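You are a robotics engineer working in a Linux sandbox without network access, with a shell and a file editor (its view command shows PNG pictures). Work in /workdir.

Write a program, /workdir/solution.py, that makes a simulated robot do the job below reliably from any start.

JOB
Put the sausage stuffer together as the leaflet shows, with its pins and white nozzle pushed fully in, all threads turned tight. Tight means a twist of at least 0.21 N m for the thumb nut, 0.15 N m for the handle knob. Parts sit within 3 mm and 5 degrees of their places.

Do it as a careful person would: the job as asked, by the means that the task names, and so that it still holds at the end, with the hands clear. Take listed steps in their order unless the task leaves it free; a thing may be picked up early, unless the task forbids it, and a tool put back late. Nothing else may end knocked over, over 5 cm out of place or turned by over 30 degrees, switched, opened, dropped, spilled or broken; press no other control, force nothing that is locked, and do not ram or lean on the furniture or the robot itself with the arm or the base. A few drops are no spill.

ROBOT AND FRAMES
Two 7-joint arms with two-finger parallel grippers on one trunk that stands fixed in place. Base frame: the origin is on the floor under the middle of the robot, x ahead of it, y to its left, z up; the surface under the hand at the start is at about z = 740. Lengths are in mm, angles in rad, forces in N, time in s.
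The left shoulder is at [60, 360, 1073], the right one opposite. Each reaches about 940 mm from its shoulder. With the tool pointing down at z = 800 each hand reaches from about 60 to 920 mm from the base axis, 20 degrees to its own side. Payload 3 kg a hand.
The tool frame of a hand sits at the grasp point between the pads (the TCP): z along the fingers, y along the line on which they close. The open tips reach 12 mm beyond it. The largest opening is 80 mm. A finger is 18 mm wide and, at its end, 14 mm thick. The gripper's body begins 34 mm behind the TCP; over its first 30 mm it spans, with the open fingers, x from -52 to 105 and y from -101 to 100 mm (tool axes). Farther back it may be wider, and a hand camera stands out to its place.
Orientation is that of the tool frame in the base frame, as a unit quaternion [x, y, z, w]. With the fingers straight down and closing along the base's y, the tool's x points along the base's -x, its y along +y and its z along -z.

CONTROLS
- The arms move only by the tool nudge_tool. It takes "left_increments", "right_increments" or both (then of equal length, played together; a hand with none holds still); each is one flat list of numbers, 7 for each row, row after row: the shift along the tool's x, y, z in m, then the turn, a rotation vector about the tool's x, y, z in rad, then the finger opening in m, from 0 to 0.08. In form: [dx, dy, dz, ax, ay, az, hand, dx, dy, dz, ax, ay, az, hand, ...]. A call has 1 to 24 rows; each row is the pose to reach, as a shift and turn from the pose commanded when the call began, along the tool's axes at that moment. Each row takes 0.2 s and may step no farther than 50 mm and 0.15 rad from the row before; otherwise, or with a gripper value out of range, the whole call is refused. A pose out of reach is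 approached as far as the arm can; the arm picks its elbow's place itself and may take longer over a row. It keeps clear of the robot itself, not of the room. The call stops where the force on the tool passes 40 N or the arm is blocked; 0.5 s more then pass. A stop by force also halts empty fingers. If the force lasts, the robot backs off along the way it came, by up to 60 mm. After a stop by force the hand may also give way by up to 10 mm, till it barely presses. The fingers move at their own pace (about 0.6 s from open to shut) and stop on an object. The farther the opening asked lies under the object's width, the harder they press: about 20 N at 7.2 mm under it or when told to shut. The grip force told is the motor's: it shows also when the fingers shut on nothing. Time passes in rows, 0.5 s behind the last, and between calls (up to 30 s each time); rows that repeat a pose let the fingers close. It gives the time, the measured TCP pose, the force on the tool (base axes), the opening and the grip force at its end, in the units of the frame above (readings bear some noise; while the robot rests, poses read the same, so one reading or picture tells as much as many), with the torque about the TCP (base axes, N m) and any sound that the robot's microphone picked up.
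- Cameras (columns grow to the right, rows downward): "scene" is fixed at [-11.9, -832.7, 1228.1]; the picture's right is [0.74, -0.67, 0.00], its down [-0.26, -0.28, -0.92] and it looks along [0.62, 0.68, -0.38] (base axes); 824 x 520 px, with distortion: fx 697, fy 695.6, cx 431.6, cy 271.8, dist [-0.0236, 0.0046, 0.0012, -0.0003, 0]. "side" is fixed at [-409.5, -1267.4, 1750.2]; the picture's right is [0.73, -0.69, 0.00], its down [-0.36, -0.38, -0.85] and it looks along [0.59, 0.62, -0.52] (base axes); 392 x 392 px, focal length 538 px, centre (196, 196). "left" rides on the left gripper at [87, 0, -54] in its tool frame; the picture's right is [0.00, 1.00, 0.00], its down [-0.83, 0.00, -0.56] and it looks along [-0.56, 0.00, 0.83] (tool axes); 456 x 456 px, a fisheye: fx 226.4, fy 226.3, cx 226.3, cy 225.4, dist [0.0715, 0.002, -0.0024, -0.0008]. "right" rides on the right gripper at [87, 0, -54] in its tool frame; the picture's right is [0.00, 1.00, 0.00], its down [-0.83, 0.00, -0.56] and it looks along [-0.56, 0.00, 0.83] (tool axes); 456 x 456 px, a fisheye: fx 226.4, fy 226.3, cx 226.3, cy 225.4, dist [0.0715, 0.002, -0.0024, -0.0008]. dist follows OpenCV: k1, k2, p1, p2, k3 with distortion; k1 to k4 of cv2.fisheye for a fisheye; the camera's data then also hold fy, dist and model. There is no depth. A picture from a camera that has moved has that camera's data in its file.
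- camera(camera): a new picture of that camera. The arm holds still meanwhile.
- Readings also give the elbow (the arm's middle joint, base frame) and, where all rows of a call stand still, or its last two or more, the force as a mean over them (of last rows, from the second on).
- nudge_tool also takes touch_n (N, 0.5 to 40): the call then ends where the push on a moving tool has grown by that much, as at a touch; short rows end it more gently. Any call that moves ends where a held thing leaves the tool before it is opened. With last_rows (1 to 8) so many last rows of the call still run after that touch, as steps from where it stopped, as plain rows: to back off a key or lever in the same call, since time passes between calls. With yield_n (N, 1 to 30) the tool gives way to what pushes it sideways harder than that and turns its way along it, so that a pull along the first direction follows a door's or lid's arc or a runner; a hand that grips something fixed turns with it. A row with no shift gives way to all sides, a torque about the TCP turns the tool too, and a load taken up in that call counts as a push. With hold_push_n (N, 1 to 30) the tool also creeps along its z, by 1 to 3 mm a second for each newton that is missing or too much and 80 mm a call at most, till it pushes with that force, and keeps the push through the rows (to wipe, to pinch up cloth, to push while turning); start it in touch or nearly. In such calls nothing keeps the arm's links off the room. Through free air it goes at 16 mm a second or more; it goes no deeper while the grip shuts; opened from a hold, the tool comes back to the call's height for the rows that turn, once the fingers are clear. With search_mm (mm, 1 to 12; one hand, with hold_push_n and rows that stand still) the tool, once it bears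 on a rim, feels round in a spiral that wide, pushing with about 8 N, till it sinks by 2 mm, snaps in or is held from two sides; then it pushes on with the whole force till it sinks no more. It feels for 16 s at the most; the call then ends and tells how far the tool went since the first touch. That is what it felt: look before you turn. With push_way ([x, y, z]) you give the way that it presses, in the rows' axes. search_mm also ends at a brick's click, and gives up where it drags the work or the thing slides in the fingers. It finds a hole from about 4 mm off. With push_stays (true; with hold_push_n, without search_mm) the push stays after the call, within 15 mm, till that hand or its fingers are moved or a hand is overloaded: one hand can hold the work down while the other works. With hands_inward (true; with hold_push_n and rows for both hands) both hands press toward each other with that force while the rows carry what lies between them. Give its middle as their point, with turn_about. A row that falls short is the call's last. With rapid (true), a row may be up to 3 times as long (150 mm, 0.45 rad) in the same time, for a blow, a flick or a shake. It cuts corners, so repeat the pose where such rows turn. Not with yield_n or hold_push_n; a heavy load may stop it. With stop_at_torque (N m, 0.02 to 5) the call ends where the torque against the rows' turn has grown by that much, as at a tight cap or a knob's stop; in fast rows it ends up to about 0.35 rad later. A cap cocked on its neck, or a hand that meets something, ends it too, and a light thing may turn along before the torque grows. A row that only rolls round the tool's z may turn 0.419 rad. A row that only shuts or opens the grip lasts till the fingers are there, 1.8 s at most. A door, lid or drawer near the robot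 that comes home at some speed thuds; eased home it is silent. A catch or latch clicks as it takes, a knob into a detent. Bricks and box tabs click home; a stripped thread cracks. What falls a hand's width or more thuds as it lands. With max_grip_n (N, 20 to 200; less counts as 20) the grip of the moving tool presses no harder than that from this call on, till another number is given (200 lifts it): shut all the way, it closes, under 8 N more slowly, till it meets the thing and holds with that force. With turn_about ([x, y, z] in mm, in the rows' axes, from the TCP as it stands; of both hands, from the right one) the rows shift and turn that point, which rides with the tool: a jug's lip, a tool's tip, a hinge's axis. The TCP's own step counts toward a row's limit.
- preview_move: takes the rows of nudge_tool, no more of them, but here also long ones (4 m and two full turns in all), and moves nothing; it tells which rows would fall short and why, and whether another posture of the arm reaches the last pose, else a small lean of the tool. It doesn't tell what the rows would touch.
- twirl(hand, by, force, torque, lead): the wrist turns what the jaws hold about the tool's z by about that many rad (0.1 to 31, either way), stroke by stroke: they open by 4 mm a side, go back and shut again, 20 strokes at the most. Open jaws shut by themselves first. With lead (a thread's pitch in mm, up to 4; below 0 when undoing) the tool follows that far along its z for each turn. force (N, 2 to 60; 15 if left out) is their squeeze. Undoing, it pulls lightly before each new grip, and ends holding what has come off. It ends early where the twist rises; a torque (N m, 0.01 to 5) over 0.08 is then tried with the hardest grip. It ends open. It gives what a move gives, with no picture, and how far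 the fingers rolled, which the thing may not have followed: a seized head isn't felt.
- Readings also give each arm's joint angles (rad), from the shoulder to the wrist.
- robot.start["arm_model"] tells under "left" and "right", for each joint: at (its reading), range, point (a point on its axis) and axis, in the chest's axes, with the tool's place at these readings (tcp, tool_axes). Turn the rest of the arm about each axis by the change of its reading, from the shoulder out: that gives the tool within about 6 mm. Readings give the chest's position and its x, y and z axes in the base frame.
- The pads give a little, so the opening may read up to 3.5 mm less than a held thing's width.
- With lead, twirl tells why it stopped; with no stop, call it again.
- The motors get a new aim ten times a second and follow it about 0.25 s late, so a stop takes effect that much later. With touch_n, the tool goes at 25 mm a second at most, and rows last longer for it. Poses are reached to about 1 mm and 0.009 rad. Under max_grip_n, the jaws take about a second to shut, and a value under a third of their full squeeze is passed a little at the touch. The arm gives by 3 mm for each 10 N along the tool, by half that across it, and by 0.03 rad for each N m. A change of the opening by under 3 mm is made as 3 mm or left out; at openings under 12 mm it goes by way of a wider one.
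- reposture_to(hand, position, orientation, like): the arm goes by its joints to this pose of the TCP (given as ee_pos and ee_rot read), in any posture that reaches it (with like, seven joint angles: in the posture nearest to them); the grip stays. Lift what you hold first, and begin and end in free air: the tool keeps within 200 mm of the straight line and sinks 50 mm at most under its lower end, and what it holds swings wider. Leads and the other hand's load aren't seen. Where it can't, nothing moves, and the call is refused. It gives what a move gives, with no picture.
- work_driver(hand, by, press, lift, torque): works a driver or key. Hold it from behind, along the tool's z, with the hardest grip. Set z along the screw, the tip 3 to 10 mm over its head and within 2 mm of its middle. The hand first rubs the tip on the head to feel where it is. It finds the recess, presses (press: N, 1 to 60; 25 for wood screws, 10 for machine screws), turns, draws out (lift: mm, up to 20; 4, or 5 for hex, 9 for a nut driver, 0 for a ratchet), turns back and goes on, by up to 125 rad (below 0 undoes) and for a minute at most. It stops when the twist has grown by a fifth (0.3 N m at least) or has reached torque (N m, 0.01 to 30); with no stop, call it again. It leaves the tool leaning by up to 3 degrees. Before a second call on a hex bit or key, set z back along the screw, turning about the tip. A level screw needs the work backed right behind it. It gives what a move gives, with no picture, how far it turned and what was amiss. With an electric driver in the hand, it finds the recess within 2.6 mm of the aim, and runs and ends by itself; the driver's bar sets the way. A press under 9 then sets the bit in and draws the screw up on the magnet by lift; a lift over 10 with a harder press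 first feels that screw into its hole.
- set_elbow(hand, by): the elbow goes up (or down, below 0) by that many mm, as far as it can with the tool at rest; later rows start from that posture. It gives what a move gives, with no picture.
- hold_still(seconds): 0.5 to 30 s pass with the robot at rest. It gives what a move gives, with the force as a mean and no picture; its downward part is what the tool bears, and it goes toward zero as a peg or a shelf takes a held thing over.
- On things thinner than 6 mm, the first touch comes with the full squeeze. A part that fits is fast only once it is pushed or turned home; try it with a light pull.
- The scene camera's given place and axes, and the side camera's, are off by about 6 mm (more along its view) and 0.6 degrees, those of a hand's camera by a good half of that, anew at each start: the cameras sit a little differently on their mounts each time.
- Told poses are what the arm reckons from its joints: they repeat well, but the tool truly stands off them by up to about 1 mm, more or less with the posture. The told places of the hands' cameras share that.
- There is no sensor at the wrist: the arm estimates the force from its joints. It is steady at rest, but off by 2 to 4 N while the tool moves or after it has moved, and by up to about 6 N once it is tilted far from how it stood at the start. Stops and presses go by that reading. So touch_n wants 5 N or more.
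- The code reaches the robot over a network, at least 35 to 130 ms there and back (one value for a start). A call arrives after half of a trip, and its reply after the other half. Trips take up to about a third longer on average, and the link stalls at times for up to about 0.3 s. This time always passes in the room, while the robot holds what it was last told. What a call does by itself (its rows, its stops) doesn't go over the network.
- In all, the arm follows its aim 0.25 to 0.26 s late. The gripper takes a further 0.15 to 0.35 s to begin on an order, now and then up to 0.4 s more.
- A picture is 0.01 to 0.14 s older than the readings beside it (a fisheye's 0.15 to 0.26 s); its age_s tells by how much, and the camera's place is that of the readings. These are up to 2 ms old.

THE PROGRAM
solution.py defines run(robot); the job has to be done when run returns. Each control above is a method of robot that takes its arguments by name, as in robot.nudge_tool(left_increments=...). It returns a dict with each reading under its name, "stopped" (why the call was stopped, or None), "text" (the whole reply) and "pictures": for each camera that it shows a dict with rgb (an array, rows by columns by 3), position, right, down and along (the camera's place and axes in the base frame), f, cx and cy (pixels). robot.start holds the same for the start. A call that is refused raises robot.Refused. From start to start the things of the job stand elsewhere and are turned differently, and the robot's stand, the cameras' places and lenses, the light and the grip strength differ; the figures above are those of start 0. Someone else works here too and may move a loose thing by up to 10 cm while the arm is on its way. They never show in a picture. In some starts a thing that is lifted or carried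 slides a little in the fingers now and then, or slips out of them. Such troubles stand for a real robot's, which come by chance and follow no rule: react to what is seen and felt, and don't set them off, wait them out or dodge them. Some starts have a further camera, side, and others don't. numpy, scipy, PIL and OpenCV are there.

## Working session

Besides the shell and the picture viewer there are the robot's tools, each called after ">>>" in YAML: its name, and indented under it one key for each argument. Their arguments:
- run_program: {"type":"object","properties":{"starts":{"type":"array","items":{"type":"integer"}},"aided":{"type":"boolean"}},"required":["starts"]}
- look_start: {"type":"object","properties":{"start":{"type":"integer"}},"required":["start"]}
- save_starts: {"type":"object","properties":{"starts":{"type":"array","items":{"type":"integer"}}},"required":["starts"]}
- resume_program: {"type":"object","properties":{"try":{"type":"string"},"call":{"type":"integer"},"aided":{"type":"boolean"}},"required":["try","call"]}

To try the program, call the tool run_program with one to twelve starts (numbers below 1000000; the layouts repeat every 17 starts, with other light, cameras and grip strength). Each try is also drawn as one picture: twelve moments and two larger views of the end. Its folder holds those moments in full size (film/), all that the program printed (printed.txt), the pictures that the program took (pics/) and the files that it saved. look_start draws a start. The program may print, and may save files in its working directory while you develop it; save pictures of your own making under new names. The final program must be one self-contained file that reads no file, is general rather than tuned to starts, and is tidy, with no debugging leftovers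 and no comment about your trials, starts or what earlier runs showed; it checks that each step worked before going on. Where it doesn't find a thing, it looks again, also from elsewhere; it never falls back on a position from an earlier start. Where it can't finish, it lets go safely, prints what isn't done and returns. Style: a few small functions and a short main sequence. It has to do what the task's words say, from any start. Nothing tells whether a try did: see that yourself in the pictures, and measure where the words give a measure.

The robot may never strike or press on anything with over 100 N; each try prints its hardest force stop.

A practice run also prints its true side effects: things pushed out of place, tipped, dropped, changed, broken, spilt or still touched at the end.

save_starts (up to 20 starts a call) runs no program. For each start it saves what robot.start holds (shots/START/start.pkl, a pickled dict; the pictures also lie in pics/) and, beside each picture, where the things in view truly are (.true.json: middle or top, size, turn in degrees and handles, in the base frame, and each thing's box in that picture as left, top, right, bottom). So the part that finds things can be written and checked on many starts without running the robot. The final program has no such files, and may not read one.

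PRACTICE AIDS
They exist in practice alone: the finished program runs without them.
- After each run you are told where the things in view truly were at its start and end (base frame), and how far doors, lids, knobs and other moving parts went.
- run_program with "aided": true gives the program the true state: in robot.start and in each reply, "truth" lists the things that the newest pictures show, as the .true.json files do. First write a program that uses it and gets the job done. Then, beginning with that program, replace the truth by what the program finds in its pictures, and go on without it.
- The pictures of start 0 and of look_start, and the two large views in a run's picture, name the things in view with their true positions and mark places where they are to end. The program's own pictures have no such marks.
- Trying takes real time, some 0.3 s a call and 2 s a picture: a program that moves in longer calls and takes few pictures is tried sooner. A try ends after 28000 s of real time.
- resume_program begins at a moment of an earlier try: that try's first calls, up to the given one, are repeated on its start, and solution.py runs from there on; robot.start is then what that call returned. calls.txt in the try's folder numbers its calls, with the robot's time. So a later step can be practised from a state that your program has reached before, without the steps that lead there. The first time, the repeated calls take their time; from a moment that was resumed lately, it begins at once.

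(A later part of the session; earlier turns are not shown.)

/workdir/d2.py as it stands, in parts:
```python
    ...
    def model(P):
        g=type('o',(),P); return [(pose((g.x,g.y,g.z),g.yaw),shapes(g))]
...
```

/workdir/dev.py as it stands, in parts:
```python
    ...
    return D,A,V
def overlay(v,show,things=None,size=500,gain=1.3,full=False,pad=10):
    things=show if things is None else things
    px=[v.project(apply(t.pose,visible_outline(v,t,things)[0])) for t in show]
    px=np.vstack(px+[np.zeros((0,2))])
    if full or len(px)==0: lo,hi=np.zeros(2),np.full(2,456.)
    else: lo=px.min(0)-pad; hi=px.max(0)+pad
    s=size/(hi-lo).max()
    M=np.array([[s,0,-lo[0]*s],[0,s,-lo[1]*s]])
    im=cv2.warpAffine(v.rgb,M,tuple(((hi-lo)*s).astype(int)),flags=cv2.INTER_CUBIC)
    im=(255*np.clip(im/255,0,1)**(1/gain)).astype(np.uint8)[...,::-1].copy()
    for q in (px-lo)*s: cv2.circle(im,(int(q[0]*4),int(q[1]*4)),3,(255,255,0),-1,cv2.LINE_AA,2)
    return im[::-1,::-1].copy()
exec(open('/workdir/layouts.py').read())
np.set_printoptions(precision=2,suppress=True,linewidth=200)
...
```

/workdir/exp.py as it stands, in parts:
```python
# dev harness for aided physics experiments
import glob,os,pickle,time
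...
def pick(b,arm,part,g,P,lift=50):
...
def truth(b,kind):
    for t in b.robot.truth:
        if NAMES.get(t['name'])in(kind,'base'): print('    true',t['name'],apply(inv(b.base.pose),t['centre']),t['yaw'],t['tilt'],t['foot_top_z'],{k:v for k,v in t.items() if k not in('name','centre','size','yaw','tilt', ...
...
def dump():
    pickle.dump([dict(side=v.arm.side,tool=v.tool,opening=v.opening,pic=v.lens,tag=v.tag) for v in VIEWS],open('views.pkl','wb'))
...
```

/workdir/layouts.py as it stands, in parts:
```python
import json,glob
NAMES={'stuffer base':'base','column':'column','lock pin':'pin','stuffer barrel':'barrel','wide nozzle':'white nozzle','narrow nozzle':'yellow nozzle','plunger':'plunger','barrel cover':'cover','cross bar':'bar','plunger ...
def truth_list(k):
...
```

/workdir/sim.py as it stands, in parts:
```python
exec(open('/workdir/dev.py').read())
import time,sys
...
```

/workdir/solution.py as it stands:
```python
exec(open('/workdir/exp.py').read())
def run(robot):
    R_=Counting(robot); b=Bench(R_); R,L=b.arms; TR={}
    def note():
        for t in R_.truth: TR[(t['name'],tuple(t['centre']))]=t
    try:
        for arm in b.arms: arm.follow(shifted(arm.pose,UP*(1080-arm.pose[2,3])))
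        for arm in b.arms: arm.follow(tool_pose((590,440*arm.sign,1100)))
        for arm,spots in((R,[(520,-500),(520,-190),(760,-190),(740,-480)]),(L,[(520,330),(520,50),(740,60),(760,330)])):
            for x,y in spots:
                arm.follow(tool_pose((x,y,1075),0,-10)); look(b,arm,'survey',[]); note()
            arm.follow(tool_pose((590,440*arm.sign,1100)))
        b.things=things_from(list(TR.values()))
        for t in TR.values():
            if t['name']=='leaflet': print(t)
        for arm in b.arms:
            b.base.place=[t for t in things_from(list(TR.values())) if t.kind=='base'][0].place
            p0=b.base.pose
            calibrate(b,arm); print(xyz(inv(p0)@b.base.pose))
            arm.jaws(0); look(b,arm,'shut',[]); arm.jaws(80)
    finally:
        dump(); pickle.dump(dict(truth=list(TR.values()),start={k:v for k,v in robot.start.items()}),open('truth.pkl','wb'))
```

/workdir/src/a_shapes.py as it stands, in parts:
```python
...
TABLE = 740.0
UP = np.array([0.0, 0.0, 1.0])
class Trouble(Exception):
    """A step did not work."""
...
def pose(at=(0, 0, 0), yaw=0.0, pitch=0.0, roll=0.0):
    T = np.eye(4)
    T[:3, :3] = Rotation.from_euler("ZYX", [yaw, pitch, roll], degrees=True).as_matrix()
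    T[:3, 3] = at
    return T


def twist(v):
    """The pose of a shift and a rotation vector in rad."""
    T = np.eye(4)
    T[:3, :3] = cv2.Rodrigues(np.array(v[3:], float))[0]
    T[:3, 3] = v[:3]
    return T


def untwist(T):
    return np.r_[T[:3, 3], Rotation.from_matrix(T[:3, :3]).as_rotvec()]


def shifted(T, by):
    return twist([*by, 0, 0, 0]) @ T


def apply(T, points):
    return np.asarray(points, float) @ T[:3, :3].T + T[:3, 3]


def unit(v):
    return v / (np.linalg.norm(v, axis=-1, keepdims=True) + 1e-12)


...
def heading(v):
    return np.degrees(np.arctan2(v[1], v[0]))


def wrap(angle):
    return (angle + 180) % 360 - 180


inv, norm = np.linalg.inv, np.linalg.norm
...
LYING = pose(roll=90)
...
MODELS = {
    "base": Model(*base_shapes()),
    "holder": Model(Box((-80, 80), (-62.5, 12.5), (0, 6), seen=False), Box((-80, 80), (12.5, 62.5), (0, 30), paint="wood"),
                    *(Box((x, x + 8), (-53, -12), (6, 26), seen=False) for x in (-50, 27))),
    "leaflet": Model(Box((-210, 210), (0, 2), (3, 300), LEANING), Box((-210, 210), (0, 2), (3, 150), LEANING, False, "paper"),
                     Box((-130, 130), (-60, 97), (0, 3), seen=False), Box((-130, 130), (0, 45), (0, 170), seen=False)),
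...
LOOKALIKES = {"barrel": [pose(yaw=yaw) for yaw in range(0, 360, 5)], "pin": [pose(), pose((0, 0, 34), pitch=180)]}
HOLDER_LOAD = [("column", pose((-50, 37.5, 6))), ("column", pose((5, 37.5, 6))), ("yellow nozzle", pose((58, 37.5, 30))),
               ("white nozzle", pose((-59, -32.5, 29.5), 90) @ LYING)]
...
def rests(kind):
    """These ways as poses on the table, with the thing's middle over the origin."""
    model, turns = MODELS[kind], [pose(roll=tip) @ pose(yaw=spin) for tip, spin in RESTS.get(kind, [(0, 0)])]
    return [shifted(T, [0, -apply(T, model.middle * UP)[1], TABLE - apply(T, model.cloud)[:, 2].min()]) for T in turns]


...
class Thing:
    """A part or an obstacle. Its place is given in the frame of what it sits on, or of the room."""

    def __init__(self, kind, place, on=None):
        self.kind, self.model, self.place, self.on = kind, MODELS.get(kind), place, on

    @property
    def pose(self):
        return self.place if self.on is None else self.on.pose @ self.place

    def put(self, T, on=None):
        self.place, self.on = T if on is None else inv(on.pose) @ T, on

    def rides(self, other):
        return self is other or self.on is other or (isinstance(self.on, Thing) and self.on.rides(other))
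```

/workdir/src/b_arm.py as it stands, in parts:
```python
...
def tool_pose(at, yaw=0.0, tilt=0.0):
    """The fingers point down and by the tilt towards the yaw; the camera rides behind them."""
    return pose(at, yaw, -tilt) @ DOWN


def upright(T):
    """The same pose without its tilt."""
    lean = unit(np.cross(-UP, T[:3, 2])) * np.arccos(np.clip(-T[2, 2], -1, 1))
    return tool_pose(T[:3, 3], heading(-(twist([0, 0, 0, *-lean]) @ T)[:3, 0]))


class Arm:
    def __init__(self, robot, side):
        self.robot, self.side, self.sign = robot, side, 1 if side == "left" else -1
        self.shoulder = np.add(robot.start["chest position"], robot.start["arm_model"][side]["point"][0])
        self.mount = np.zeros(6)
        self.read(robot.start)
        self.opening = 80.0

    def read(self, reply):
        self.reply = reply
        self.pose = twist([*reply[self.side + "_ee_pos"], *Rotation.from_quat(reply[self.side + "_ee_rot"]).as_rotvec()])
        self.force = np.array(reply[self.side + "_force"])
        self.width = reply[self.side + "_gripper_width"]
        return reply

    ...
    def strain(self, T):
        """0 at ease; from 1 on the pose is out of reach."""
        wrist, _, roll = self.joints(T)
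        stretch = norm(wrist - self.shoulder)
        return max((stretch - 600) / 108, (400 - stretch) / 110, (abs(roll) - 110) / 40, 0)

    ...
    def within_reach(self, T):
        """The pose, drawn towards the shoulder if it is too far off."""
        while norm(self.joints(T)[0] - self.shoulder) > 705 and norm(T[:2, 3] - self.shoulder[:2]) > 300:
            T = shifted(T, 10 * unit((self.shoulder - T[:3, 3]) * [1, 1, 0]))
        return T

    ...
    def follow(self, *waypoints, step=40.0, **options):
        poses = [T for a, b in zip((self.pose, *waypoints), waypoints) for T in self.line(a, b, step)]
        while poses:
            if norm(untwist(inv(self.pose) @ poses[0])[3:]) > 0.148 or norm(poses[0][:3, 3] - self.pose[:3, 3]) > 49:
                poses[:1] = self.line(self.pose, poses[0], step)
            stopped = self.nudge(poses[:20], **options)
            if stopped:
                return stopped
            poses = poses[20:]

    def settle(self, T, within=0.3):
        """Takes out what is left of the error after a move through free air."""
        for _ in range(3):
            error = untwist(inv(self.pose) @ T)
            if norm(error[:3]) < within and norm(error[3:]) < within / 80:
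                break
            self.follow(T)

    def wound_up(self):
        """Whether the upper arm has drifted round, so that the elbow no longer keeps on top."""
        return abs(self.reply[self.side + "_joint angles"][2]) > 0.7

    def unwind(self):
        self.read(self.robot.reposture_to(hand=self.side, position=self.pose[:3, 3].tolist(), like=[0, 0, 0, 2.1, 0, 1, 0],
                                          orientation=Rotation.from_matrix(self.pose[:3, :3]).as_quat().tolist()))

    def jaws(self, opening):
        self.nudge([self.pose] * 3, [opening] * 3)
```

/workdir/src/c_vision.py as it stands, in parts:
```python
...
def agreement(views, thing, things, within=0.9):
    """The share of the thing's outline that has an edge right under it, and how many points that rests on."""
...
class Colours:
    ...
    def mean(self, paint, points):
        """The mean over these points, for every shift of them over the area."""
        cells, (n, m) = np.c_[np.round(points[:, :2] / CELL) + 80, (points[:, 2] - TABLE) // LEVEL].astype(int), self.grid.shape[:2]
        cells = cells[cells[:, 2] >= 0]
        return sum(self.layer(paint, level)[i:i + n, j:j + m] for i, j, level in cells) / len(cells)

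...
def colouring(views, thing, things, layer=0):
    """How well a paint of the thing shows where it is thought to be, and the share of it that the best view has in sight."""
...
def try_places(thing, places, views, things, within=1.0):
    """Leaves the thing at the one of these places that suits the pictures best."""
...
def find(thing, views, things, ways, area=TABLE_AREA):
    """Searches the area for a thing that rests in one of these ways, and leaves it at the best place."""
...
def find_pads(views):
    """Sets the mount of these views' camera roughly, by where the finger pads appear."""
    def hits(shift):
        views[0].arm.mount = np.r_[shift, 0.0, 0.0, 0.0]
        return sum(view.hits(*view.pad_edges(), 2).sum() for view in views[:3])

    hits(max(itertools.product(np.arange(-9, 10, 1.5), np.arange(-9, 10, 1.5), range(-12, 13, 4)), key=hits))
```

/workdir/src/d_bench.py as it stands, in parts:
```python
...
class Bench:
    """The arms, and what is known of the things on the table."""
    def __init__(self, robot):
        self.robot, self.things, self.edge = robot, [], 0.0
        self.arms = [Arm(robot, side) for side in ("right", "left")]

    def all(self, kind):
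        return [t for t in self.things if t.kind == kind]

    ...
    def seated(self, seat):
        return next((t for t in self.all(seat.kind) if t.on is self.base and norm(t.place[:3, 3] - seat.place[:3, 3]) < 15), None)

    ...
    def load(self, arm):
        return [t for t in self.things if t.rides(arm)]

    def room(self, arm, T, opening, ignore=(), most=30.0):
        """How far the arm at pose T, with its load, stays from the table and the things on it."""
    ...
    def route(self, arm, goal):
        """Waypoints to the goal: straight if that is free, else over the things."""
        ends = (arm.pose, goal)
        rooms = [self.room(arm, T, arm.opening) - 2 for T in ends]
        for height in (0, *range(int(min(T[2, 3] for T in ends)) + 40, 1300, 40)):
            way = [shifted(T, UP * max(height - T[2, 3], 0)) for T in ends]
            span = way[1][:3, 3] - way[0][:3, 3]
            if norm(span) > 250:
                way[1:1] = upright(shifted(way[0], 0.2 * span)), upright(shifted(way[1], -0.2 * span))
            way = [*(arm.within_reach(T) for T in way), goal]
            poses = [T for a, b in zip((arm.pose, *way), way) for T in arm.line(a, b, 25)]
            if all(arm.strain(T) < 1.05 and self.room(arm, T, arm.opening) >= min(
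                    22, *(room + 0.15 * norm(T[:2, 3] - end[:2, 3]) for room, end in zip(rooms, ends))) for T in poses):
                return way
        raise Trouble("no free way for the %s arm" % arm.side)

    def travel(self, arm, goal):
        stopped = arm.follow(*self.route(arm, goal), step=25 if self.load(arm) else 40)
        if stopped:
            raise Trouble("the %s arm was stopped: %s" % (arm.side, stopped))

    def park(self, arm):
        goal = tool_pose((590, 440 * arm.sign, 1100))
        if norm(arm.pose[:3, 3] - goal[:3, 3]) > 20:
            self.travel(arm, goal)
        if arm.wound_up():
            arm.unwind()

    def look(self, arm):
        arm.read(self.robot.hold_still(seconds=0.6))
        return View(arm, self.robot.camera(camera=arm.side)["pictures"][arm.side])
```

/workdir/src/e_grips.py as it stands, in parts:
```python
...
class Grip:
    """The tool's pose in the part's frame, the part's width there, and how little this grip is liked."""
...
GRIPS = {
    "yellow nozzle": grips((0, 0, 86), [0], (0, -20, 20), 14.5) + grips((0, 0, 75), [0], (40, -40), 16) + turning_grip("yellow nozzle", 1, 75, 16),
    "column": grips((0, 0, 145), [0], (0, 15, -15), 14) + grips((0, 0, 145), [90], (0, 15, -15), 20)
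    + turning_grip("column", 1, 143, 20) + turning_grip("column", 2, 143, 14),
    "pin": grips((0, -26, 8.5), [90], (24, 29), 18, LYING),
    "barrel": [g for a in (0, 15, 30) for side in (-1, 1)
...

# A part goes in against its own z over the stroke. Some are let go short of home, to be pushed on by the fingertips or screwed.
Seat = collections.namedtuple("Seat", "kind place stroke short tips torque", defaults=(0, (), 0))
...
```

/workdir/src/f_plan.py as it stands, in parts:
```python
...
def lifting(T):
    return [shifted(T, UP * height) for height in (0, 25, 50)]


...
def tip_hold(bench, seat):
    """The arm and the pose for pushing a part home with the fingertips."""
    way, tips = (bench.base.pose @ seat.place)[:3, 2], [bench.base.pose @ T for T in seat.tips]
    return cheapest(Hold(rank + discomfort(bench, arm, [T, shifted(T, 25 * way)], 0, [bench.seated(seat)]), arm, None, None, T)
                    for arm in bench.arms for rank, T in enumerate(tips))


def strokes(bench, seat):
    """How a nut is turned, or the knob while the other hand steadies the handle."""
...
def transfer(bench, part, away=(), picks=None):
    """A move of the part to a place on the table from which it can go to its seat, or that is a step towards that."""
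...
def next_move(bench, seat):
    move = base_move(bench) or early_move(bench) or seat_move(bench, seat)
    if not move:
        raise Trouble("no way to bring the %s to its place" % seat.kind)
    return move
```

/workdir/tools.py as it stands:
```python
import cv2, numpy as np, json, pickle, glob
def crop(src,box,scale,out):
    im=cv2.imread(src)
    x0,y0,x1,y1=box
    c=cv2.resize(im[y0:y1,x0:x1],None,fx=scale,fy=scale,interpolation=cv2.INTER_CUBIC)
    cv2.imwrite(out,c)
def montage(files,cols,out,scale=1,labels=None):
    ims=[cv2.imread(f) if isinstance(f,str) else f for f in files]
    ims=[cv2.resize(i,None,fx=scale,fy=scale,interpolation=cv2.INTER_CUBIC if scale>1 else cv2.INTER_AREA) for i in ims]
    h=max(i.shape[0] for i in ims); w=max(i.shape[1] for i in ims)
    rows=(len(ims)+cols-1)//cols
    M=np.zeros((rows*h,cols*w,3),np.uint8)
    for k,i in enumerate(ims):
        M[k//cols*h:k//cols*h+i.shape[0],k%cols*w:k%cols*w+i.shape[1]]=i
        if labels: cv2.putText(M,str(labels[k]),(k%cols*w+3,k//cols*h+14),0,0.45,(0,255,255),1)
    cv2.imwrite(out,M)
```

```bash
cd /workdir; export OMP_NUM_THREADS=1
python - <<'EOF'
p='src/d_bench.py'; s=open(p).read()
s=s.replace('''        self.robot, self.things, self.edge = robot, [], 0.0
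        self.arms = [Arm(robot, side) for side in ("right", "left")]
''','''        self.robot, self.arms = robot, [Arm(robot, side) for side in ("right", "left")]
        self.things = [Thing(kind, pose()) for kind in ON_THE_TABLE]
        self.things += [Thing(kind, place, *self.all("holder")) for kind, place in HOLDER_LOAD]
        self.edge, self.handled, self.tight = None, None, []
''')
s=s.replace('''        for height in (0, *range(int(min(T[2, 3] for T in ends)) + 40, 1300, 40)):
''','''        is_far = norm(goal[:2, 3] - arm.pose[:2, 3]) > 100 and not self.load(arm)
        for height in range(int(TABLE + 300 if is_far else min(T[2, 3] for T in ends)), 1300, 40):
''')
s=s.replace('''        stopped = arm.follow(*self.route(arm, goal), step=25 if self.load(arm) else 40)
        if stopped:
            raise Trouble("the %s arm was stopped: %s" % (arm.side, stopped))

    def park(self, arm):
        goal = tool_pose((590, 440 * arm.sign, 1100))
        if norm(arm.pose[:3, 3] - goal[:3, 3]) > 20:
            self.travel(arm, goal)
        if arm.wound_up():
            arm.unwind()

''','''        arm.move(*self.route(arm, goal), step=25 if self.load(arm) else 40)

    def park(self, arm):
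        if norm(arm.pose[:3, 3] - arm.home[:3, 3]) > 20:
            self.travel(arm, arm.home)
        if arm.wound_up():
            arm.unwind()

    def turn_to(self, arm, opening):
        """Gives this arm the table to itself."""
        for other in self.arms:
            if other is not arm or arm.wound_up():
                self.park(other)
        arm.opening = opening

''')
s+='''
    def look_from_above(self, arm, T, height):
        poses = [arm.within_reach(shifted(P, UP * h)) for P in (upright(T), T) for h in range(height, 400, 30)]
        self.travel(arm, next((P for P in poses if arm.strain(P) < 1 and self.room(arm, P, arm.opening) > 25), poses[-1]))
        return self.look(arm)
'''
open(p,'w').write(s)
p='src/b_arm.py'; s=open(p).read()
s=s.replace('''        self.mount = np.zeros(6)
        self.read(robot.start)
        self.opening = 80.0
''','''        self.home, self.mount, self.opening = tool_pose((590, 440 * self.sign, 1100)), np.zeros(6), 80.0
        self.read(robot.start)
''')
s=s.replace('''            if stopped:
                return stopped
            poses = poses[20:]
''','''            if stopped:
                return stopped
            poses = poses[20:]

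    def move(self, *waypoints, step=25.0):
        """A move on which nothing should be met."""
        stopped = self.follow(*waypoints, step=step)
        if stopped:
            raise Trouble("the %s arm stopped: %s" % (self.side, stopped))

    def feel(self, goal, way, force=7):
        """Goes slowly till the goal or a touch. Returns how far the goal still is, against the way."""
        stopped = self.follow(goal, step=10, touch_n=force)
        if stopped and "left the tool" in stopped:
            raise Trouble("the %s arm stopped: %s" % (self.side, stopped))
        return (self.pose - goal)[:3, 3] @ way
''')
s=s.replace('''                break
            self.follow(T)
''','''                break
            self.move(T)
''')
s+='''
    def torque(self):
        """The twist about the tool's z at rest, as a mean of several readings."""
        readings = [self.read(self.robot.hold_still(seconds=0.5))[self.side + "_moment"] for _ in range(6)]
        return np.mean(readings, 0) @ self.pose[:3, 2]
'''
open(p,'w').write(s)
p='src/a_shapes.py'; s=open(p).read()
s=s.replace('''HOLDER_LOAD = [''','''ON_THE_TABLE = ["base", "leaflet", "holder", "cover", "plunger", "barrel", "bar", "pin", "pin", "knob", "handle", "nut", "nut"]
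HOLDER_LOAD = [''')
s=s.replace('''        self.kind, self.model, self.place, self.on = kind, MODELS.get(kind), place, on
''','''        self.kind, self.model, self.place, self.on = kind, MODELS.get(kind), place, on
        self.ideal = None
''').replace('''Its place is given in the frame of what it sits on, or of the room."""''','''Its place is given in the frame of what it sits on, or of the room; the ideal is the
    place on the base that it was meant to take."""''')
open(p,'w').write(s)
p='src/e_grips.py'; s=open(p).read()
old=s[s.index('# A part goes in against'):]
new='''# A part goes onto its host against its own z, over the stroke. Some are let go short of home, to be screwed down or to be pushed
# on by the closed fingers, which end in one of the tip poses.
Seat = collections.namedtuple("Seat", "kind host place stroke short tips torque", defaults=(0, (), 0))
SEATS = [
    Seat("yellow nozzle", None, pose((67.4, 50, 16)), 29),
    *(Seat("column", None, pose((x, 0, 16)), 40) for x in (-88, 88)),
    *(Seat("pin", None, pose((x, -10.2, 40.5)) @ LYING, 32, 7, [tool_pose((x, -53, 44.5), 90, tilt) for tilt in (33, 26)]) for x in (-88, 88)),
    Seat("barrel", None, pose((0, -0.5, 16)), 20),
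    Seat("white nozzle", "barrel", pose((0, -47.5, 40.5)) @ LYING, 25, 1.5,
         [tool_pose((0, -y, z), yaw, tilt) for y, z, yaw, tilt in
          ((176, 41, 90, 30), (171.5, 39, 90, 0), (171.5, 39, -90, 0), (176.5, 39, 0, 0), (176.5, 39, 180, 0))]),
    Seat("plunger", "barrel", pose((0, 0, 20)), 111),
    Seat("cover", "plunger", pose((0, 0, 123)), 117),
    Seat("bar", "plunger", pose((0, 0, 166)), 74),
    *(Seat("nut", "column", pose((x, 0, 178)), 14, 7, torque=0.21) for x in (-88, 88)),
    Seat("handle", "plunger", pose((0, 0, 210)), 30),
    Seat("knob", "plunger", pose((0, 0, 226)), 14, 7, torque=0.15),
]
PITCH = 1.25
'''
open(p,'w').write(s.replace(old,new))
EOF
cat > src/g_survey.py <<'EOF'


# ---------------------------------------------------------------- keeping track of the things

LOOKOUTS = {"right": [(520, -500), (520, -190), (760, -190), (740, -480)], "left": [(520, 330), (520, 50), (740, 60), (760, 330)]}
DETOURS = [pose(), pose((-80, 80, 0), 50), pose((40, -100, 0), -50)]
# How far off a thing may be: in the hand, the base from near by, a part in its socket, and a part that was just let go.
HELD, NEAR, PLAY, LET_GO = (2, 0.7, 2, 0.5, 2, 0.3), (4, 4, 0.7, 0.08, 0.08, 2), (1, 1, 0, 0, 0, 1), (1.5, 1.5, 3, 1, 1, 2)
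CLOSING_IN = (8, 5, 3, 2, 1.5, 1.2)


def shows(views, thing, things):
    """Whether the thing is to be seen where it is thought to be."""
    share, count = agreement(views, thing, things)
    return share > 0.4 and count > 15 and colouring(views, thing, things)[0] > 0.15


def tour(bench, detour):
    """Pictures from high above the whole table."""
    views = []
    for arm in bench.arms:
        bench.turn_to(arm, 80)
        for spot in LOOKOUTS[arm.side]:
            arm.move(arm.within_reach(pose((*spot, TABLE + 335)) @ detour @ tool_pose((0, 0, 0), 0, -10)), step=40)
            views.append(bench.look(arm))
        if not arm.mount.any():
            find_pads(views[-4:])
            fit(views[-4:], {}, [], (4, 2.5, 1.5), [arm])
    return views


def search(bench, thing, views, lost, thorough):
    """Looks for a lost thing all over the table, in its usual rest or in any."""
    known = [t for t in bench.things if not any(t.rides(other) for other in lost if other is not thing)]
    find(thing, views, known, rests(thing.kind)[:None if thorough else 1])
    if thing is bench.base:
        fit(views, {thing: FLAT}, known, (4, 2.5, 1.5, 1.2), bench.arms)
    return shows(views, thing, known)


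def survey(bench):
    """Finds out where everything is, and looks again from elsewhere while something is missing."""
    views, lost = [], [t for t in bench.things if t.on is None or t is bench.handled]
    for detour in DETOURS:
        views += tour(bench, detour)
        for thing in lost:
            fit(views, {thing: PLAY if thing.on else FLAT}, bench.things)
        lost = [t for t in lost if not shows(views, t, bench.things)]
        for thing in list(lost):
            if search(bench, thing, views, lost, thing is bench.handled or len(views) > 8):
                lost.remove(thing)
        if not lost:
            fit(views, {t: FLAT for t in bench.things if t.on is None and t.kind != "leaflet"}, bench.things, (2, 1.5, 1.2), bench.arms)
            bench.edge = bench.edge or min(apply(t.pose, t.model.cloud)[:, 0].min() for t in bench.things)
            return
    raise Trouble("cannot find the " + ", ".join(t.kind for t in lost))


def check_neighbours(bench, view):
    for thing in bench.things:
        if thing.on is None and thing.kind in GRIPS and norm((thing.pose - view.tool)[:2, 3]) < 200:
            colour, in_sight = colouring([view], thing, bench.things)
            if in_sight > 0.8 and colour < 0.08 and agreement([view], thing, bench.things, 3)[0] < 0.5:
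                raise Trouble("the %s is no longer where it was" % thing.kind)


def locate(bench, view, thing):
    """Takes a closer measure of a thing that stands on the table or on the holder."""
    fit([view], {thing.on or thing: FLAT}, bench.things, CLOSING_IN)
    if thing.on:
        fit([view], {thing: PLAY}, bench.things, (2, 1.5, 1.2))
    elif thing.kind in LOOKALIKES:
        try_places(thing, [thing.place @ T for T in LOOKALIKES[thing.kind]], [view], bench.things, 1.5)
        fit([view], {thing: FLAT}, bench.things)
    if not shows([view], thing, bench.things):
        raise Trouble("the %s is no longer where it was" % thing.kind)
    check_neighbours(bench, view)


def locate_held(bench, view, part):
    """Finds out how the part sits in the fingers, where it may have slid."""
    start, spread = part.place, np.add(HELD, (0, 0, 0, 0.5, 0, 5 * (part.kind == "barrel")))
    fit([view], {part: spread}, bench.things)
    if agreement([view], part, bench.things)[0] < 0.55:
        fitted = part.place
        slides = itertools.product(range(-6, 7, 3), range(-6, 13, 3), range(-15, 16, 3))
        try_places(part, [pose((x, 0, z), pitch=turn) @ start for x, z, turn in slides], [view], bench.things, 3)
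        fit([view], {part: spread}, bench.things, CLOSING_IN)
        try_places(part, [fitted, part.place], [view], bench.things)
    if part.on.width < 5 and not shows([view], part, bench.things):
        raise Trouble("the %s is not in the hand" % part.kind)


def locate_stuffer(bench, view, loose, reaches=CLOSING_IN):
    """Takes a closer measure of the base together with some parts on it or in the hand."""
    base = bench.base
    base.place = pose((*base.place[:2, 3], TABLE), heading(base.place[:, 0]))
    fit([view], {base: NEAR, **loose}, bench.things, reaches)
    shares, counts = np.array([agreement([view], t, bench.things) for t in bench.things if t.rides(base)]).T
    if shares @ counts < 0.35 * counts.sum():
        raise Trouble("the base is no longer where it was")


def misplacement(bench, view, part):
    """How far a part on the base is seen to be off its ideal place, along its own axes."""
    locate_stuffer(bench, view, {part: LET_GO}, CLOSING_IN[1:])
    if agreement([view], part, bench.things)[0] < 0.35:
        raise Trouble("the %s is not in its place" % part.kind)
    off = untwist(inv(part.ideal) @ part.place)
    part.place = part.ideal @ twist(off * [1, 1, 1, 0, 0, 1])
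    return off[:3]
EOF
cat > src/h_work.py <<'EOF'


# ---------------------------------------------------------------- handling the parts

PECKS = [(0, 0), (0, 0), *(pose(yaw=yaw)[:2, 0] * radius for radius in (0.9, 1.8) for yaw in (0, 180, 90, 270, 45, 225, 135, 315))]


def take(bench, part, hold):
    """Picks a part up. Returns False if the closer look calls for another plan."""
    arm, grip = hold.arm, hold.grip
    bench.turn_to(arm, grip.opening)
    bench.handled = part
    part.put(hold.place, part.on)
    locate(bench, bench.look_from_above(arm, hold.tool, 150), part)
    if min(bench.room(arm, T, grip.opening, [part]) for T in lifting(part.pose @ grip.tool)) < 0 or arm.strain(part.pose @ grip.tool) > 1.03:
        return False
    bench.travel(arm, lifting(part.pose @ grip.tool)[-1])
    locate(bench, bench.look(arm), part)
    goal = part.pose @ grip.tool
    arm.move(shifted(goal, 30 * UP))
    if arm.feel(goal, UP, 8) > 3:
        raise Trouble("the fingers came down on something at the " + part.kind)
    arm.jaws(0)
    if abs(arm.width - grip.width) > 4:
        raise Trouble("the fingers missed the " + part.kind)
    part.place, part.on = pose((inv(arm.pose) @ goal)[:3, 3] * [1, 0, 1]) @ inv(grip.tool), arm
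    arm.move(shifted(arm.pose, 50 * UP), step=12)
    return True


def put_down(bench, part, hold):
    arm, lean = hold.arm, inv(hold.place @ hold.grip.tool) @ hold.tool

    def tool_for(height):
        return shifted(hold.place, height * UP) @ inv(part.place) @ lean

    bench.travel(arm, tool_for(50))
    view = bench.look(arm)
    locate_held(bench, view, part)
    check_neighbours(bench, view)
    arm.move(tool_for(20))
    if arm.feel(tool_for(-2), UP, 6) > 12:
        raise Trouble("the %s came down on something" % part.kind)
    part.put(hold.place)
    arm.jaws(hold.grip.opening)
    arm.move(shifted(arm.pose, 50 * UP))


def host_of(bench, seat):
    hosts = [t for t in bench.all(seat.host) if t.on is bench.base]
    return {t: PLAY for t in sorted(hosts, key=lambda t: norm((t.place - seat.place)[:2, 3]))[:1]}


def seat_frame(bench, seat, share=1.0):
    """The base's pose, corrected by a share of how far the seat's host is off."""
    offs = [untwist(host.place @ inv(host.ideal)) * [1, 1, 0, 0, 0, 1] for host in host_of(bench, seat)]
    return bench.base.pose @ twist(share * sum(offs, np.zeros(6)))


def line_up(bench, part, seat):
    """Brings the part before its seat, with looks that show both."""
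    arm = part.on

    def tool_for(left):
        return seat_frame(bench, seat) @ part.ideal @ pose(left * UP) @ inv(part.place)

    view = bench.look_from_above(arm, tool_for(seat.stroke + 12), 60)
    for left in (12, 5):
        locate_held(bench, view, part)
        locate_stuffer(bench, view, host_of(bench, seat))
        if bench.room(arm, tool_for(seat.short), 0, [part]) < -2 or arm.strain(tool_for(seat.short)) > 1.05:
            raise Trouble("the %s has slid too far in the fingers" % part.kind)
        bench.travel(arm, tool_for(seat.stroke + left))
        view = bench.look(arm)
    locate_held(bench, view, part)
    locate_stuffer(bench, view, host_of(bench, seat), CLOSING_IN[2:])


def push_in(bench, part, seat):
    """Slides the part into its seat. Where it sticks: another look, and tries round about."""
    arm, left = part.on, seat.stroke + 2
    for count, aside in enumerate(PECKS):
        target = seat_frame(bench, seat, 0.5 if seat.kind == "bar" else 1) @ part.ideal
        arm.settle(target @ pose((*aside, left + 3)) @ inv(part.place), 0.25)
        left = seat.short - 3 + arm.feel(target @ pose((*aside, seat.short - 3)) @ inv(part.place), target[:3, 2])
        if left < seat.short + 2.5:
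            return
        view = bench.look(arm) if count % 4 == 0 else None
        arm.move(shifted(arm.pose, 3 * target[:3, 2]))
        if view:
            locate_held(bench, view, part)
            locate_stuffer(bench, view, host_of(bench, seat), CLOSING_IN[2:])
    arm.move(shifted(arm.pose, (seat.stroke + 10 - left) * target[:3, 2]))
    raise Trouble("the %s does not go in" % part.kind)


def install(bench, part, hold, seat):
    arm, part.ideal = hold.arm, inv(bench.base.pose) @ hold.place
    line_up(bench, part, seat)
    push_in(bench, part, seat)
    way, place = (bench.base.pose @ seat.place)[:3, 2], inv(bench.base.pose) @ part.pose
    if seat.torque:
        arm.move(arm.pose @ pose(UP * PITCH / 6, 60))
    part.place, part.on = part.ideal @ pose((inv(part.ideal) @ place)[:3, 3]), bench.base
    arm.jaws(hold.grip.opening)
    arm.move(shifted(arm.pose, 35 * way if seat.kind == "pin" else 45 * UP))
    off = misplacement(bench, bench.look(arm), part)
    if off[2] > seat.short + 4:
        raise Trouble("the %s is not in its place" % part.kind)


def push_home(bench, seat):
    """Pushes a pin or the nozzle in with the closed fingers, unless it is seen to be home."""
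    part, hold = bench.seated(seat), tip_hold(bench, seat)
    if not hold:
        raise Trouble("no hand gets at the " + seat.kind)
    arm, tip = hold.arm, inv(bench.base.pose) @ hold.tool
    bench.turn_to(arm, 50)
    for _ in range(3):
        way = (bench.base.pose @ seat.place)[:3, 2]
        arm.opening = 50
        bench.travel(arm, shifted(bench.base.pose @ tip, 25 * way + 25 * UP))
        misplacement(bench, bench.look(arm), part)
        if (inv(seat_frame(bench, seat) @ part.ideal) @ part.pose)[2, 3] < 0.8:
            return
        arm.jaws(0)
        arm.move(shifted(seat_frame(bench, seat) @ tip, 25 * way))
        left = arm.feel(shifted(seat_frame(bench, seat) @ tip, -1.5 * way), way, 6)
        arm.move(shifted(arm.pose, 15 * way))
        part.place = part.ideal @ pose(UP * max(left - 3, 0))
    raise Trouble("the %s does not go home" % seat.kind)


def holds_twist(arm, start, sweep, torque):
    """Grips again where the twirl stopped and turns on in small steps. Tells whether the twist came up to the torque."""
    angle = (heading((inv(start) @ arm.pose)[:, 0]) + 10) % 45 - 10
    arm.move(start @ pose(yaw=angle))
    idle = arm.torque()
    arm.jaws(0)
    steps, felt = np.arange(angle + 5, sweep + 12, 5), []
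    for angle in steps:
        arm.move(start @ pose(yaw=angle))
        if felt and felt[-1] > torque:
            break
        felt.append(idle - arm.torque())
    arm.jaws(40)
    return max(felt) > torque


def tighten(bench, seat):
    """Screws a nut or the knob down, stroke by stroke, and proves that it is tight."""
    part, plan = bench.seated(seat), strokes(bench, seat)
    if not plan:
        raise Trouble("no hand gets at the " + seat.kind)
    arm, planned = plan.arm, inv(bench.base.pose)
    bench.turn_to(arm, 44)
    bench.travel(arm, shifted(plan.tool, 45 * UP))
    locate_stuffer(bench, bench.look(arm), host_of(bench, seat))
    start = seat_frame(bench, seat) @ planned @ plan.tool
    if plan.steady:
        steady(bench, plan.steady[0], seat_frame(bench, seat) @ planned @ plan.steady[1])
    arm.feel(start, UP, 8)
    for _ in range(int(10 * 360 / plan.sweep)):
        reply = arm.read(bench.robot.twirl(hand=arm.side, by=np.radians(plan.sweep), force=60, torque=seat.torque, lead=PITCH))
        arm.opening = 40
        if "twist" in (reply["stopped"] or "") and holds_twist(arm, start, plan.sweep, seat.torque + 0.1):
            break
        arm.move(start)
    else:
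        raise Trouble("the %s does not get tight" % seat.kind)
    arm.move(shifted(arm.pose, 45 * UP))
    if plan.steady:
        plan.steady[0].jaws(44)
        plan.steady[0].move(plan.steady[0].pose @ pose(-45 * UP))
    part.place = part.ideal
    if misplacement(bench, bench.look(arm), part)[2] > 3:
        raise Trouble("the %s is tight before it is down" % seat.kind)
    bench.tight.append(part)


def steady(bench, arm, goal):
    """Takes hold of the handle, so that the plunger does not turn with the knob."""
    arm.opening = 44
    bench.travel(arm, goal @ pose(-45 * UP))
    if arm.feel(goal, -goal[:3, 2], 8) > 4:
        raise Trouble("the fingers did not get round the handle")
    arm.jaws(0)


def shove(bench, move):
    """Drags a thing over the table with the closed fingers."""
    arm, thing, planned = move.arm, move.thing, inv(move.thing.pose)
    bench.turn_to(arm, 50)
    locate(bench, bench.look_from_above(arm, move.tool, 150), thing)
    goal = shifted(move.tool, (thing.pose @ planned @ move.tool - move.tool)[:3, 3] * [1, 1, 0])
    arm.jaws(0)
    bench.travel(arm, shifted(goal, 50 * UP))
    if arm.feel(goal, UP, 8) > 4:
        raise Trouble("the fingers came down on something at the " + thing.kind)
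    arm.move(shifted(goal, move.shift), step=10)
    arm.move(shifted(arm.pose, -5 * unit(move.shift)))
    arm.move(shifted(arm.pose, 50 * UP))
    thing.put(shifted(thing.pose, move.shift - (7 if thing is bench.base else 15) * unit(move.shift)))
    survey(bench)


def let_go(bench):
    """Puts down what a hand still holds, and parks the arms."""
    for arm in bench.arms:
        for part in bench.load(arm):
            arm.jaws(0)
            if arm.width > 5 or shows([bench.look(arm)], part, bench.things):
                grip = Grip(inv(part.place), arm.width)
                move = transfer(bench, part, picks=[Hold(0, arm, grip, None, None)])
                if not move:
                    raise Trouble("no place to put the %s down" % part.kind)
                put_down(bench, part, move.put)
            else:
                part.put(pose())
        if arm.opening == 0 and arm.width > 5:
            arm.jaws(min(arm.width + 15, 80))
        if arm.pose[2, 3] < TABLE + 300:
            arm.follow(arm.pose @ pose(-40 * UP), step=20)
    for arm in bench.arms:
        bench.park(arm)
EOF
cat > src/i_main.py <<'EOF'


# ---------------------------------------------------------------- the job

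def fill(bench, seat):
    """Does one step of the leaflet, with whatever has to be moved for it first."""
    for _ in range(12):
        if bench.seated(seat):
            break
        move = next_move(bench, seat)
        if isinstance(move, Drag):
            shove(bench, move)
        elif take(bench, move.part, move.pick):
            install(bench, move.part, move.put, seat) if move.seat else put_down(bench, move.part, move.put)
    else:
        raise Trouble("no way to bring the %s to its place" % seat.kind)
    if seat.short > 5 and seat not in bench.done:
        (tighten if seat.torque else push_home)(bench, seat)


def run(robot):
    bench, undone = Bench(robot), list(SEATS)
    for _ in range(12):
        try:
            let_go(bench)
            survey(bench)
            while undone:
                fill(bench, undone[0])
                undone.pop(0)
            for seat in SEATS:
                if seat.tips:
                    push_home(bench, seat)
            let_go(bench)
            return print("The stuffer is put together.")
        except (Trouble, robot.Refused) as trouble:
            print("Setback:", trouble)
    try:
        let_go(bench)
    except (Trouble, robot.Refused) as trouble:
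        print("Setback:", trouble)
    print("Not done:", ", ".join(seat.kind for seat in undone) or "the last check of the pins and the nozzle")
EOF
python - <<'EOF'
p='/workdir/src/i_main.py'; s=open(p).read()
s=s.replace("if seat.short > 5 and seat not in bench.done:","if seat.short > 5:"); open(p,'w').write(s)
p='/workdir/src/h_work.py'; s=open(p).read()
s=s.replace("    bench.tight.append(part)\n",""); open(p,'w').write(s)
p='/workdir/src/d_bench.py'; s=open(p).read()
s=s.replace("self.edge, self.handled, self.tight = None, None, []","self.edge = self.handled = None"); open(p,'w').write(s)
EOF
sed -i 's/\[a-h\]_/[a-z]_/' dev.py; grep -n "truth" runs/037_start17/calls.txt | head -2; head -c 1500 runs/037_start17/calls.txt; ls runs/037_start17; python - <<'EOF'
import pickle
t=pickle.load(open('/workdir/runs/037_start17/truth.pkl','rb'))['truth']
for x in t[:40]:
    if x['name'] in('thumb nut','lock pin','stuffer barrel','wide nozzle'): print(x)
EOF
```

```text
1 1.0 s nudge_tool
2 2.0 s nudge_tool
3 3.8 s nudge_tool
4 5.1 s nudge_tool
5 6.3 s nudge_tool
6 7.5 s hold_still
7 7.5 s camera
8 10.5 s nudge_tool
9 11.7 s hold_still
10 11.8 s camera
11 14.4 s nudge_tool
12 15.5 s hold_still
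13 15.6 s camera
14 17.8 s nudge_tool
15 19.0 s hold_still
16 19.1 s camera
17 20.5 s nudge_tool
18 21.8 s nudge_tool
19 23.0 s hold_still
20 23.1 s camera
21 25.1 s nudge_tool
22 26.2 s hold_still
23 26.3 s camera
24 28.4 s nudge_tool
25 29.5 s hold_still
26 29.6 s camera
27 32.5 s nudge_tool
28 33.7 s hold_still
29 33.8 s camera
30 36.3 s nudge_tool
31 39.6 s nudge_tool
32 40.8 s hold_still
33 40.8 s camera
34 42.4 s nudge_tool
35 43.6 s hold_still
36 43.7 s camera
37 45.9 s nudge_tool
38 47.0 s hold_still
39 47.1 s camera
40 50.1 s nudge_tool
41 51.3 s hold_still
42 51.3 s camera
43 56.1 s nudge_tool
44 56.9 s nudge_tool
45 58.1 s hold_still
46 58.1 s camera
47 60.1 s nudge_tool
48 61.3 s hold_still
49 61.4 s camera
50 64.8 s nudge_tool
51 66.0 s hold_still
52 66.0 s camera
53 68.2 s nudge_tool
54 69.4 s hold_still
55 69.5 s camera
56 72.7 s nudge_tool
57 73.8 s hold_still
58 73.9 s camera
59 75.7 s nudge_tool
60 78.5 s nudge_tool
61 82.9 s nudge_tool
62 84.0 s hold_still
63 84.1 s camera
64 87.1 s nudge_tool
65 88.2 s hold_still
66 88.3 s camera
67 90.5 s nudge_tool
68 91.7 s hold_still
69 91.8 s camera
70 96.5 s nudge_tool
71 97.5 s nudge_tool
72 98.7 s hold_still
73 98.7 s camera
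74 100.7 s nudge_tool
75 101.9 s hold_still
76 102.0 s camera
77 10calls.txt
film
film.png
pics
printed.txt
solution.py
truth.pkl
views.pkl
{'name': 'lock pin', 'centre': [516.0, -224.0, 748.0], 'size': [18.0, 60.0, 16.0], 'yaw': -177.0, 'tilt': 0, 'foot_top_z': [740.0, 756.0]}
{'name': 'lock pin', 'centre': [435.0, -8.0, 748.0], 'size': [18.0, 60.0, 16.0], 'yaw': 150.0, 'tilt': 0, 'foot_top_z': [740.0, 756.0]}
{'name': 'stuffer barrel', 'centre': [634.0, -367.0, 797.0], 'size': [86.0, 115.0, 115.0], 'yaw': 118.0, 'tilt': 0, 'foot_top_z': [740.0, 855.0]}
{'name': 'wide nozzle', 'centre': [646.0, 126.0, 770.0], 'size': [29.0, 31.0, 115.0], 'yaw': -91.0, 'tilt': 90, 'foot_top_z': [755.0, 784.0]}
{'name': 'thumb nut', 'centre': [497.0, -21.0, 751.0], 'size': [32.0, 32.0, 22.0], 'yaw': -103.0, 'tilt': 0, 'foot_top_z': [740.0, 762.0]}
{'name': 'thumb nut', 'centre': [759.0, -83.0, 751.0], 'size': [32.0, 32.0, 22.0], 'yaw': -55.0, 'tilt': 0, 'foot_top_z': [740.0, 762.0]}
```

```bash
cd /workdir; export OMP_NUM_THREADS=1; cat > devtail.py <<'EOF'
# development wrapper: logs, overlays, resume
import pickle,time,traceback,os
exec(open('/workdir/layouts.py').read())
exec('def overlay'+open('/workdir/dev.py').read().split('def overlay')[1].split("exec(open")[0])
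np.set_printoptions(precision=1,suppress=True,linewidth=250,floatmode='fixed')
LOG=open('log.txt','w'); ST={'n':0,'truth':[],'t0':time.time(),'clock':0}
def log(*a): print(ST['n'],*a,file=LOG,flush=True)
def xyz(T): return np.r_[T[:3,3],np.degrees(untwist(T)[3:])]
class Counting:
    def __init__(s,r): s.r=r; s.start=r.start; s.Refused=r.Refused
    def __getattr__(s,k):
        f=getattr(s.r,k)
        def g(**kw):
            r=f(**kw); ST['n']+=1; ST['clock']=r.get('clock',ST['clock'])
            if r.get('truth'): ST['truth']=r['truth']
            L=[l for l in r['text'].split('\n') if l and not any(l.startswith(p) for p in('left_','right_','chest','clock','truth'))]
            t=' | '.join(L)
            if k=='twirl':
                if r['stopped']: log('   twirl',r['stopped'][:90])
            elif (r.get('stopped') and 'as much as was asked' not in t) or any(w in t for w in('sound','heard','short','reach','thud')): log('   !!',k,t[:260])
            return r
        return g
def true_err(t):
    c=apply(t.pose,t.model.middle); o=[u for u in ST['truth'] if NAMES.get(u['name'])==t.kind]
    if not o: return ''
    u=min(o,key=lambda u:norm(c-u['centre'])); return 'true-est %s yaw %s tilt %s'%(np.round(u['centre']-c),u['yaw'],u['tilt'])
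def snap(b,v,show,name): cv2.imwrite(f"o{ST['n']:04d}_{name.replace(' ','_')}.jpg",overlay(v,show,b.things,size=640,full=True))
def q(b,V,t): a=agreement(V,t,b.things); return 'agr %.2f/%d col %.2f'%(*a,colouring(V,t,b.things)[0])
def wrap_(name,after=None,before=None):
    f=globals()[name]
    def g(*a,**k):
        x=before(*a,**k) if before else None; r=None
        try: r=f(*a,**k); return r
        finally:
            if after:
                try: after(x,r,*a,**k)
                except Exception as e: log('   (log error)',name,repr(e))
    globals()[name]=g
def _nm(x,m,b,seat):
    if isinstance(m,Drag): log('PLAN drag',m.thing.kind,m.arm.side,m.shift[:2],'cost %.0f'%m.cost)
    elif m: log('PLAN',m.part.kind,'SEAT' if m.seat else 'to %s'%m.put.place[:2,3].round(),m.pick.arm.side,'from',m.part.pose[:2,3].round(),'grip',(GRIPS[m.part.kind]+SPARE_GRIPS.get(m.part.kind,[])).index(m.pick.grip),'cost %.0f'%m.cost,'t %.0f/%.0f'%(ST['clock'],time.time()-ST['t0']))
wrap_('next_move',_nm)
wrap_('locate',lambda p,r,b,v,t:(log('  locate',t.kind,xyz(inv(p)@t.pose)[[0,1,2,5]],q(b,[v],t),true_err(t)),snap(b,v,[u for u in b.things if u.rides(t)],'loc'+t.kind)),lambda b,v,t:t.pose)
wrap_('locate_held',lambda p,r,b,v,t:(log('  held',xyz(t.place@inv(p)),q(b,[v],t),true_err(t)),snap(b,v,[t],'held'+t.kind)),lambda b,v,t:t.place)
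def _ls(p,r,b,v,loose,reaches=None):
    G=[t for t in b.things if t.rides(b.base)]; s,c=np.array([agreement([v],t,b.things) for t in G]).T
    log('  stuffer',xyz(inv(p)@b.base.pose)[[0,1,2,5]],'agr %.2f/%d'%(s@c/max(c.sum(),1),c.sum()),*['%s %s %s'%(t.kind,xyz(inv(t.ideal)@t.place),q(b,[v],t)) for t in loose])
    snap(b,v,G+b.load(v.arm),'stuffer')
wrap_('locate_stuffer',_ls,lambda b,*a:b.base.pose)
def rel_truth(b,kinds):
    B=[u for u in ST['truth'] if u['name']=='stuffer base']
    if not B: return
    P=pose((*B[0]['centre'][:2],740),B[0]['yaw'])@pose((0,4,0))
    log('  TRUE',*['%s %s y%d t%d z%s;'%(NAMES[u['name']],apply(inv(P),u['centre']),wrap(u['yaw']-B[0]['yaw']),u['tilt'],u['foot_top_z'][0]-740) for u in ST['truth'] if NAMES.get(u['name']) in kinds and norm(apply(inv(P),u['centre'])[:2])<135])
wrap_('misplacement',lambda x,r,b,v,t:rel_truth(b,{t.kind,'barrel'} if t.kind in('white nozzle','plunger') else {t.kind}))
def _survey(x,r,b):
    log('SURVEY done t %.0f/%.0f'%(ST['clock'],time.time()-ST['t0']),*[np.r_[a.mount[:3],np.degrees(a.mount[3:])] for a in b.arms])
    pickle.dump([dict(side=v.arm.side,tool=v.tool,opening=v.opening,pic=v.lens,tag='survey') for v in ST['tour']],open(f"views{ST['n']}.pkl",'wb')); save(b)
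def _tour(x,r,b,d): ST['tour']=ST['tour']+r
wrap_('tour',_tour)
wrap_('survey',_survey,lambda b:ST.update(tour=[]))
wrap_('search',lambda p,r,b,t,V,lost,th:(not r or th or b.edge) and log('  search',t.kind,r,xyz(t.pose),q(b,V,t)))
wrap_('take',lambda x,r,b,t,h:log('  take',r,'width',h.arm.width))
wrap_('holds_twist',lambda x,r,*a:log('  twist',r,ST['tq']),lambda *a:ST.update(tq=[]))
_tq=Arm.torque
def tq(s): r=_tq(s); ST['tq'].append(round(float(r),2)); return r
Arm.torque=tq
_feel=Arm.feel
def feel(s,goal,way,force=7):
    r=_feel(s,goal,way,force); log('  feel left %.1f'%r,'touch' if s.reply['stopped'] else 'free','F',s.force); return r
Arm.feel=feel
_unw=Arm.unwind
def unw(s): log('  unwind',s.side); _unw(s)
Arm.unwind=unw
def save(b):
    idx=lambda o: None if o is None else (o.side if isinstance(o,Arm) else b.things.index(o))
    pickle.dump(dict(n=ST['n'],k=ST.get('k',0),edge=b.edge,model=b.robot.start['arm_model'],things=[(t.kind,t.place,idx(t.on),t.ideal) for t in b.things],arms=[(a.mount,a.opening) for a in b.arms]),open(f"s{ST['n']}.pkl",'wb'))
def restore(b,s):
    b.things=[Thing(k,p) for k,p,_,_ in s['things']]; b.edge=s['edge']
    for t,(_,_,o,i) in zip(b.things,s['things']): t.ideal=i; t.on=None if o is None else (b.things[o] if isinstance(o,int) else b.arms[o=='left'])
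    for a,(m,o) in zip(b.arms,s['arms']): a.mount,a.opening=m,o
_fill=fill
def fill(b,seat):
    k=[s is seat for s in SEATS].index(True)
    if k<ST.get('skip',0): return
    ST['k']=k; log('STEP',k,seat.kind); save(b)
    if k>=globals().get('STOP',99): raise SystemExit
    _fill(b,seat)
_print=print
def print(*a,**k):
    _print(*a,**k)
    if 'file' not in k:
        log('>>>',*a); ST['sb']=ST.get('sb',0)+1
        if ST['sb']>globals().get('MAXSB',4): raise SystemExit
_run=run
def run(robot):
    global let_go,survey
    R=Counting(robot)
    if globals().get('RESUME'):
        s=pickle.load(open(RESUME,'rb')); ST['n']=s['n']; ST['skip']=s['k']; R.start.setdefault('arm_model',s['model'])
        init=Bench.__init__
        def new(b,r): init(b,r); restore(b,s)
        Bench.__init__=new; lg,sv=let_go,survey
        def first(b): global let_go,survey; let_go,survey=lg,sv
        let_go,survey=(lambda b:None),first
    try: globals().get('experiment',_run)(R)
    except SystemExit: log('EXIT')
    except Exception: log(traceback.format_exc()); _print('CRASH',traceback.format_exc()[-300:])
    log('END t %.0f/%.0f'%(ST['clock'],time.time()-ST['t0']))
EOF
cat > build.py <<'EOF'
# python build.py            -> final solution.py
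# python build.py dev [X=..] -> with the development wrapper; e.g. STOP=3 RESUME='"path"' EXP=file
import glob,sys
s=''.join(open(f).read() for f in sorted(glob.glob('/workdir/src/[a-z]_*.py')))
if len(sys.argv)>1:
    s+='\n'+''.join(a+'\n' for a in sys.argv[2:] if not a.startswith('EXP='))+open('/workdir/devtail.py').read()+''.join(open(a[4:]).read() for a in sys.argv[2:] if a.startswith('EXP='))
compile(s,'solution.py','exec'); open('/workdir/solution.py','w').write(s); print(len(s.split('\n')),'lines')
EOF
cat > lg.sh <<'EOF'
#!/bin/bash
d=$(ls -d /workdir/runs/${1:-*}_* | tail -1); echo $d; cat $d/log.txt | cut -c1-${2:-200}
EOF
chmod +x lg.sh; python build.py dev STOP=5 MAXSB=1; python -m pyflakes solution.py 2>/dev/null | head
```

```text
1579 lines
```

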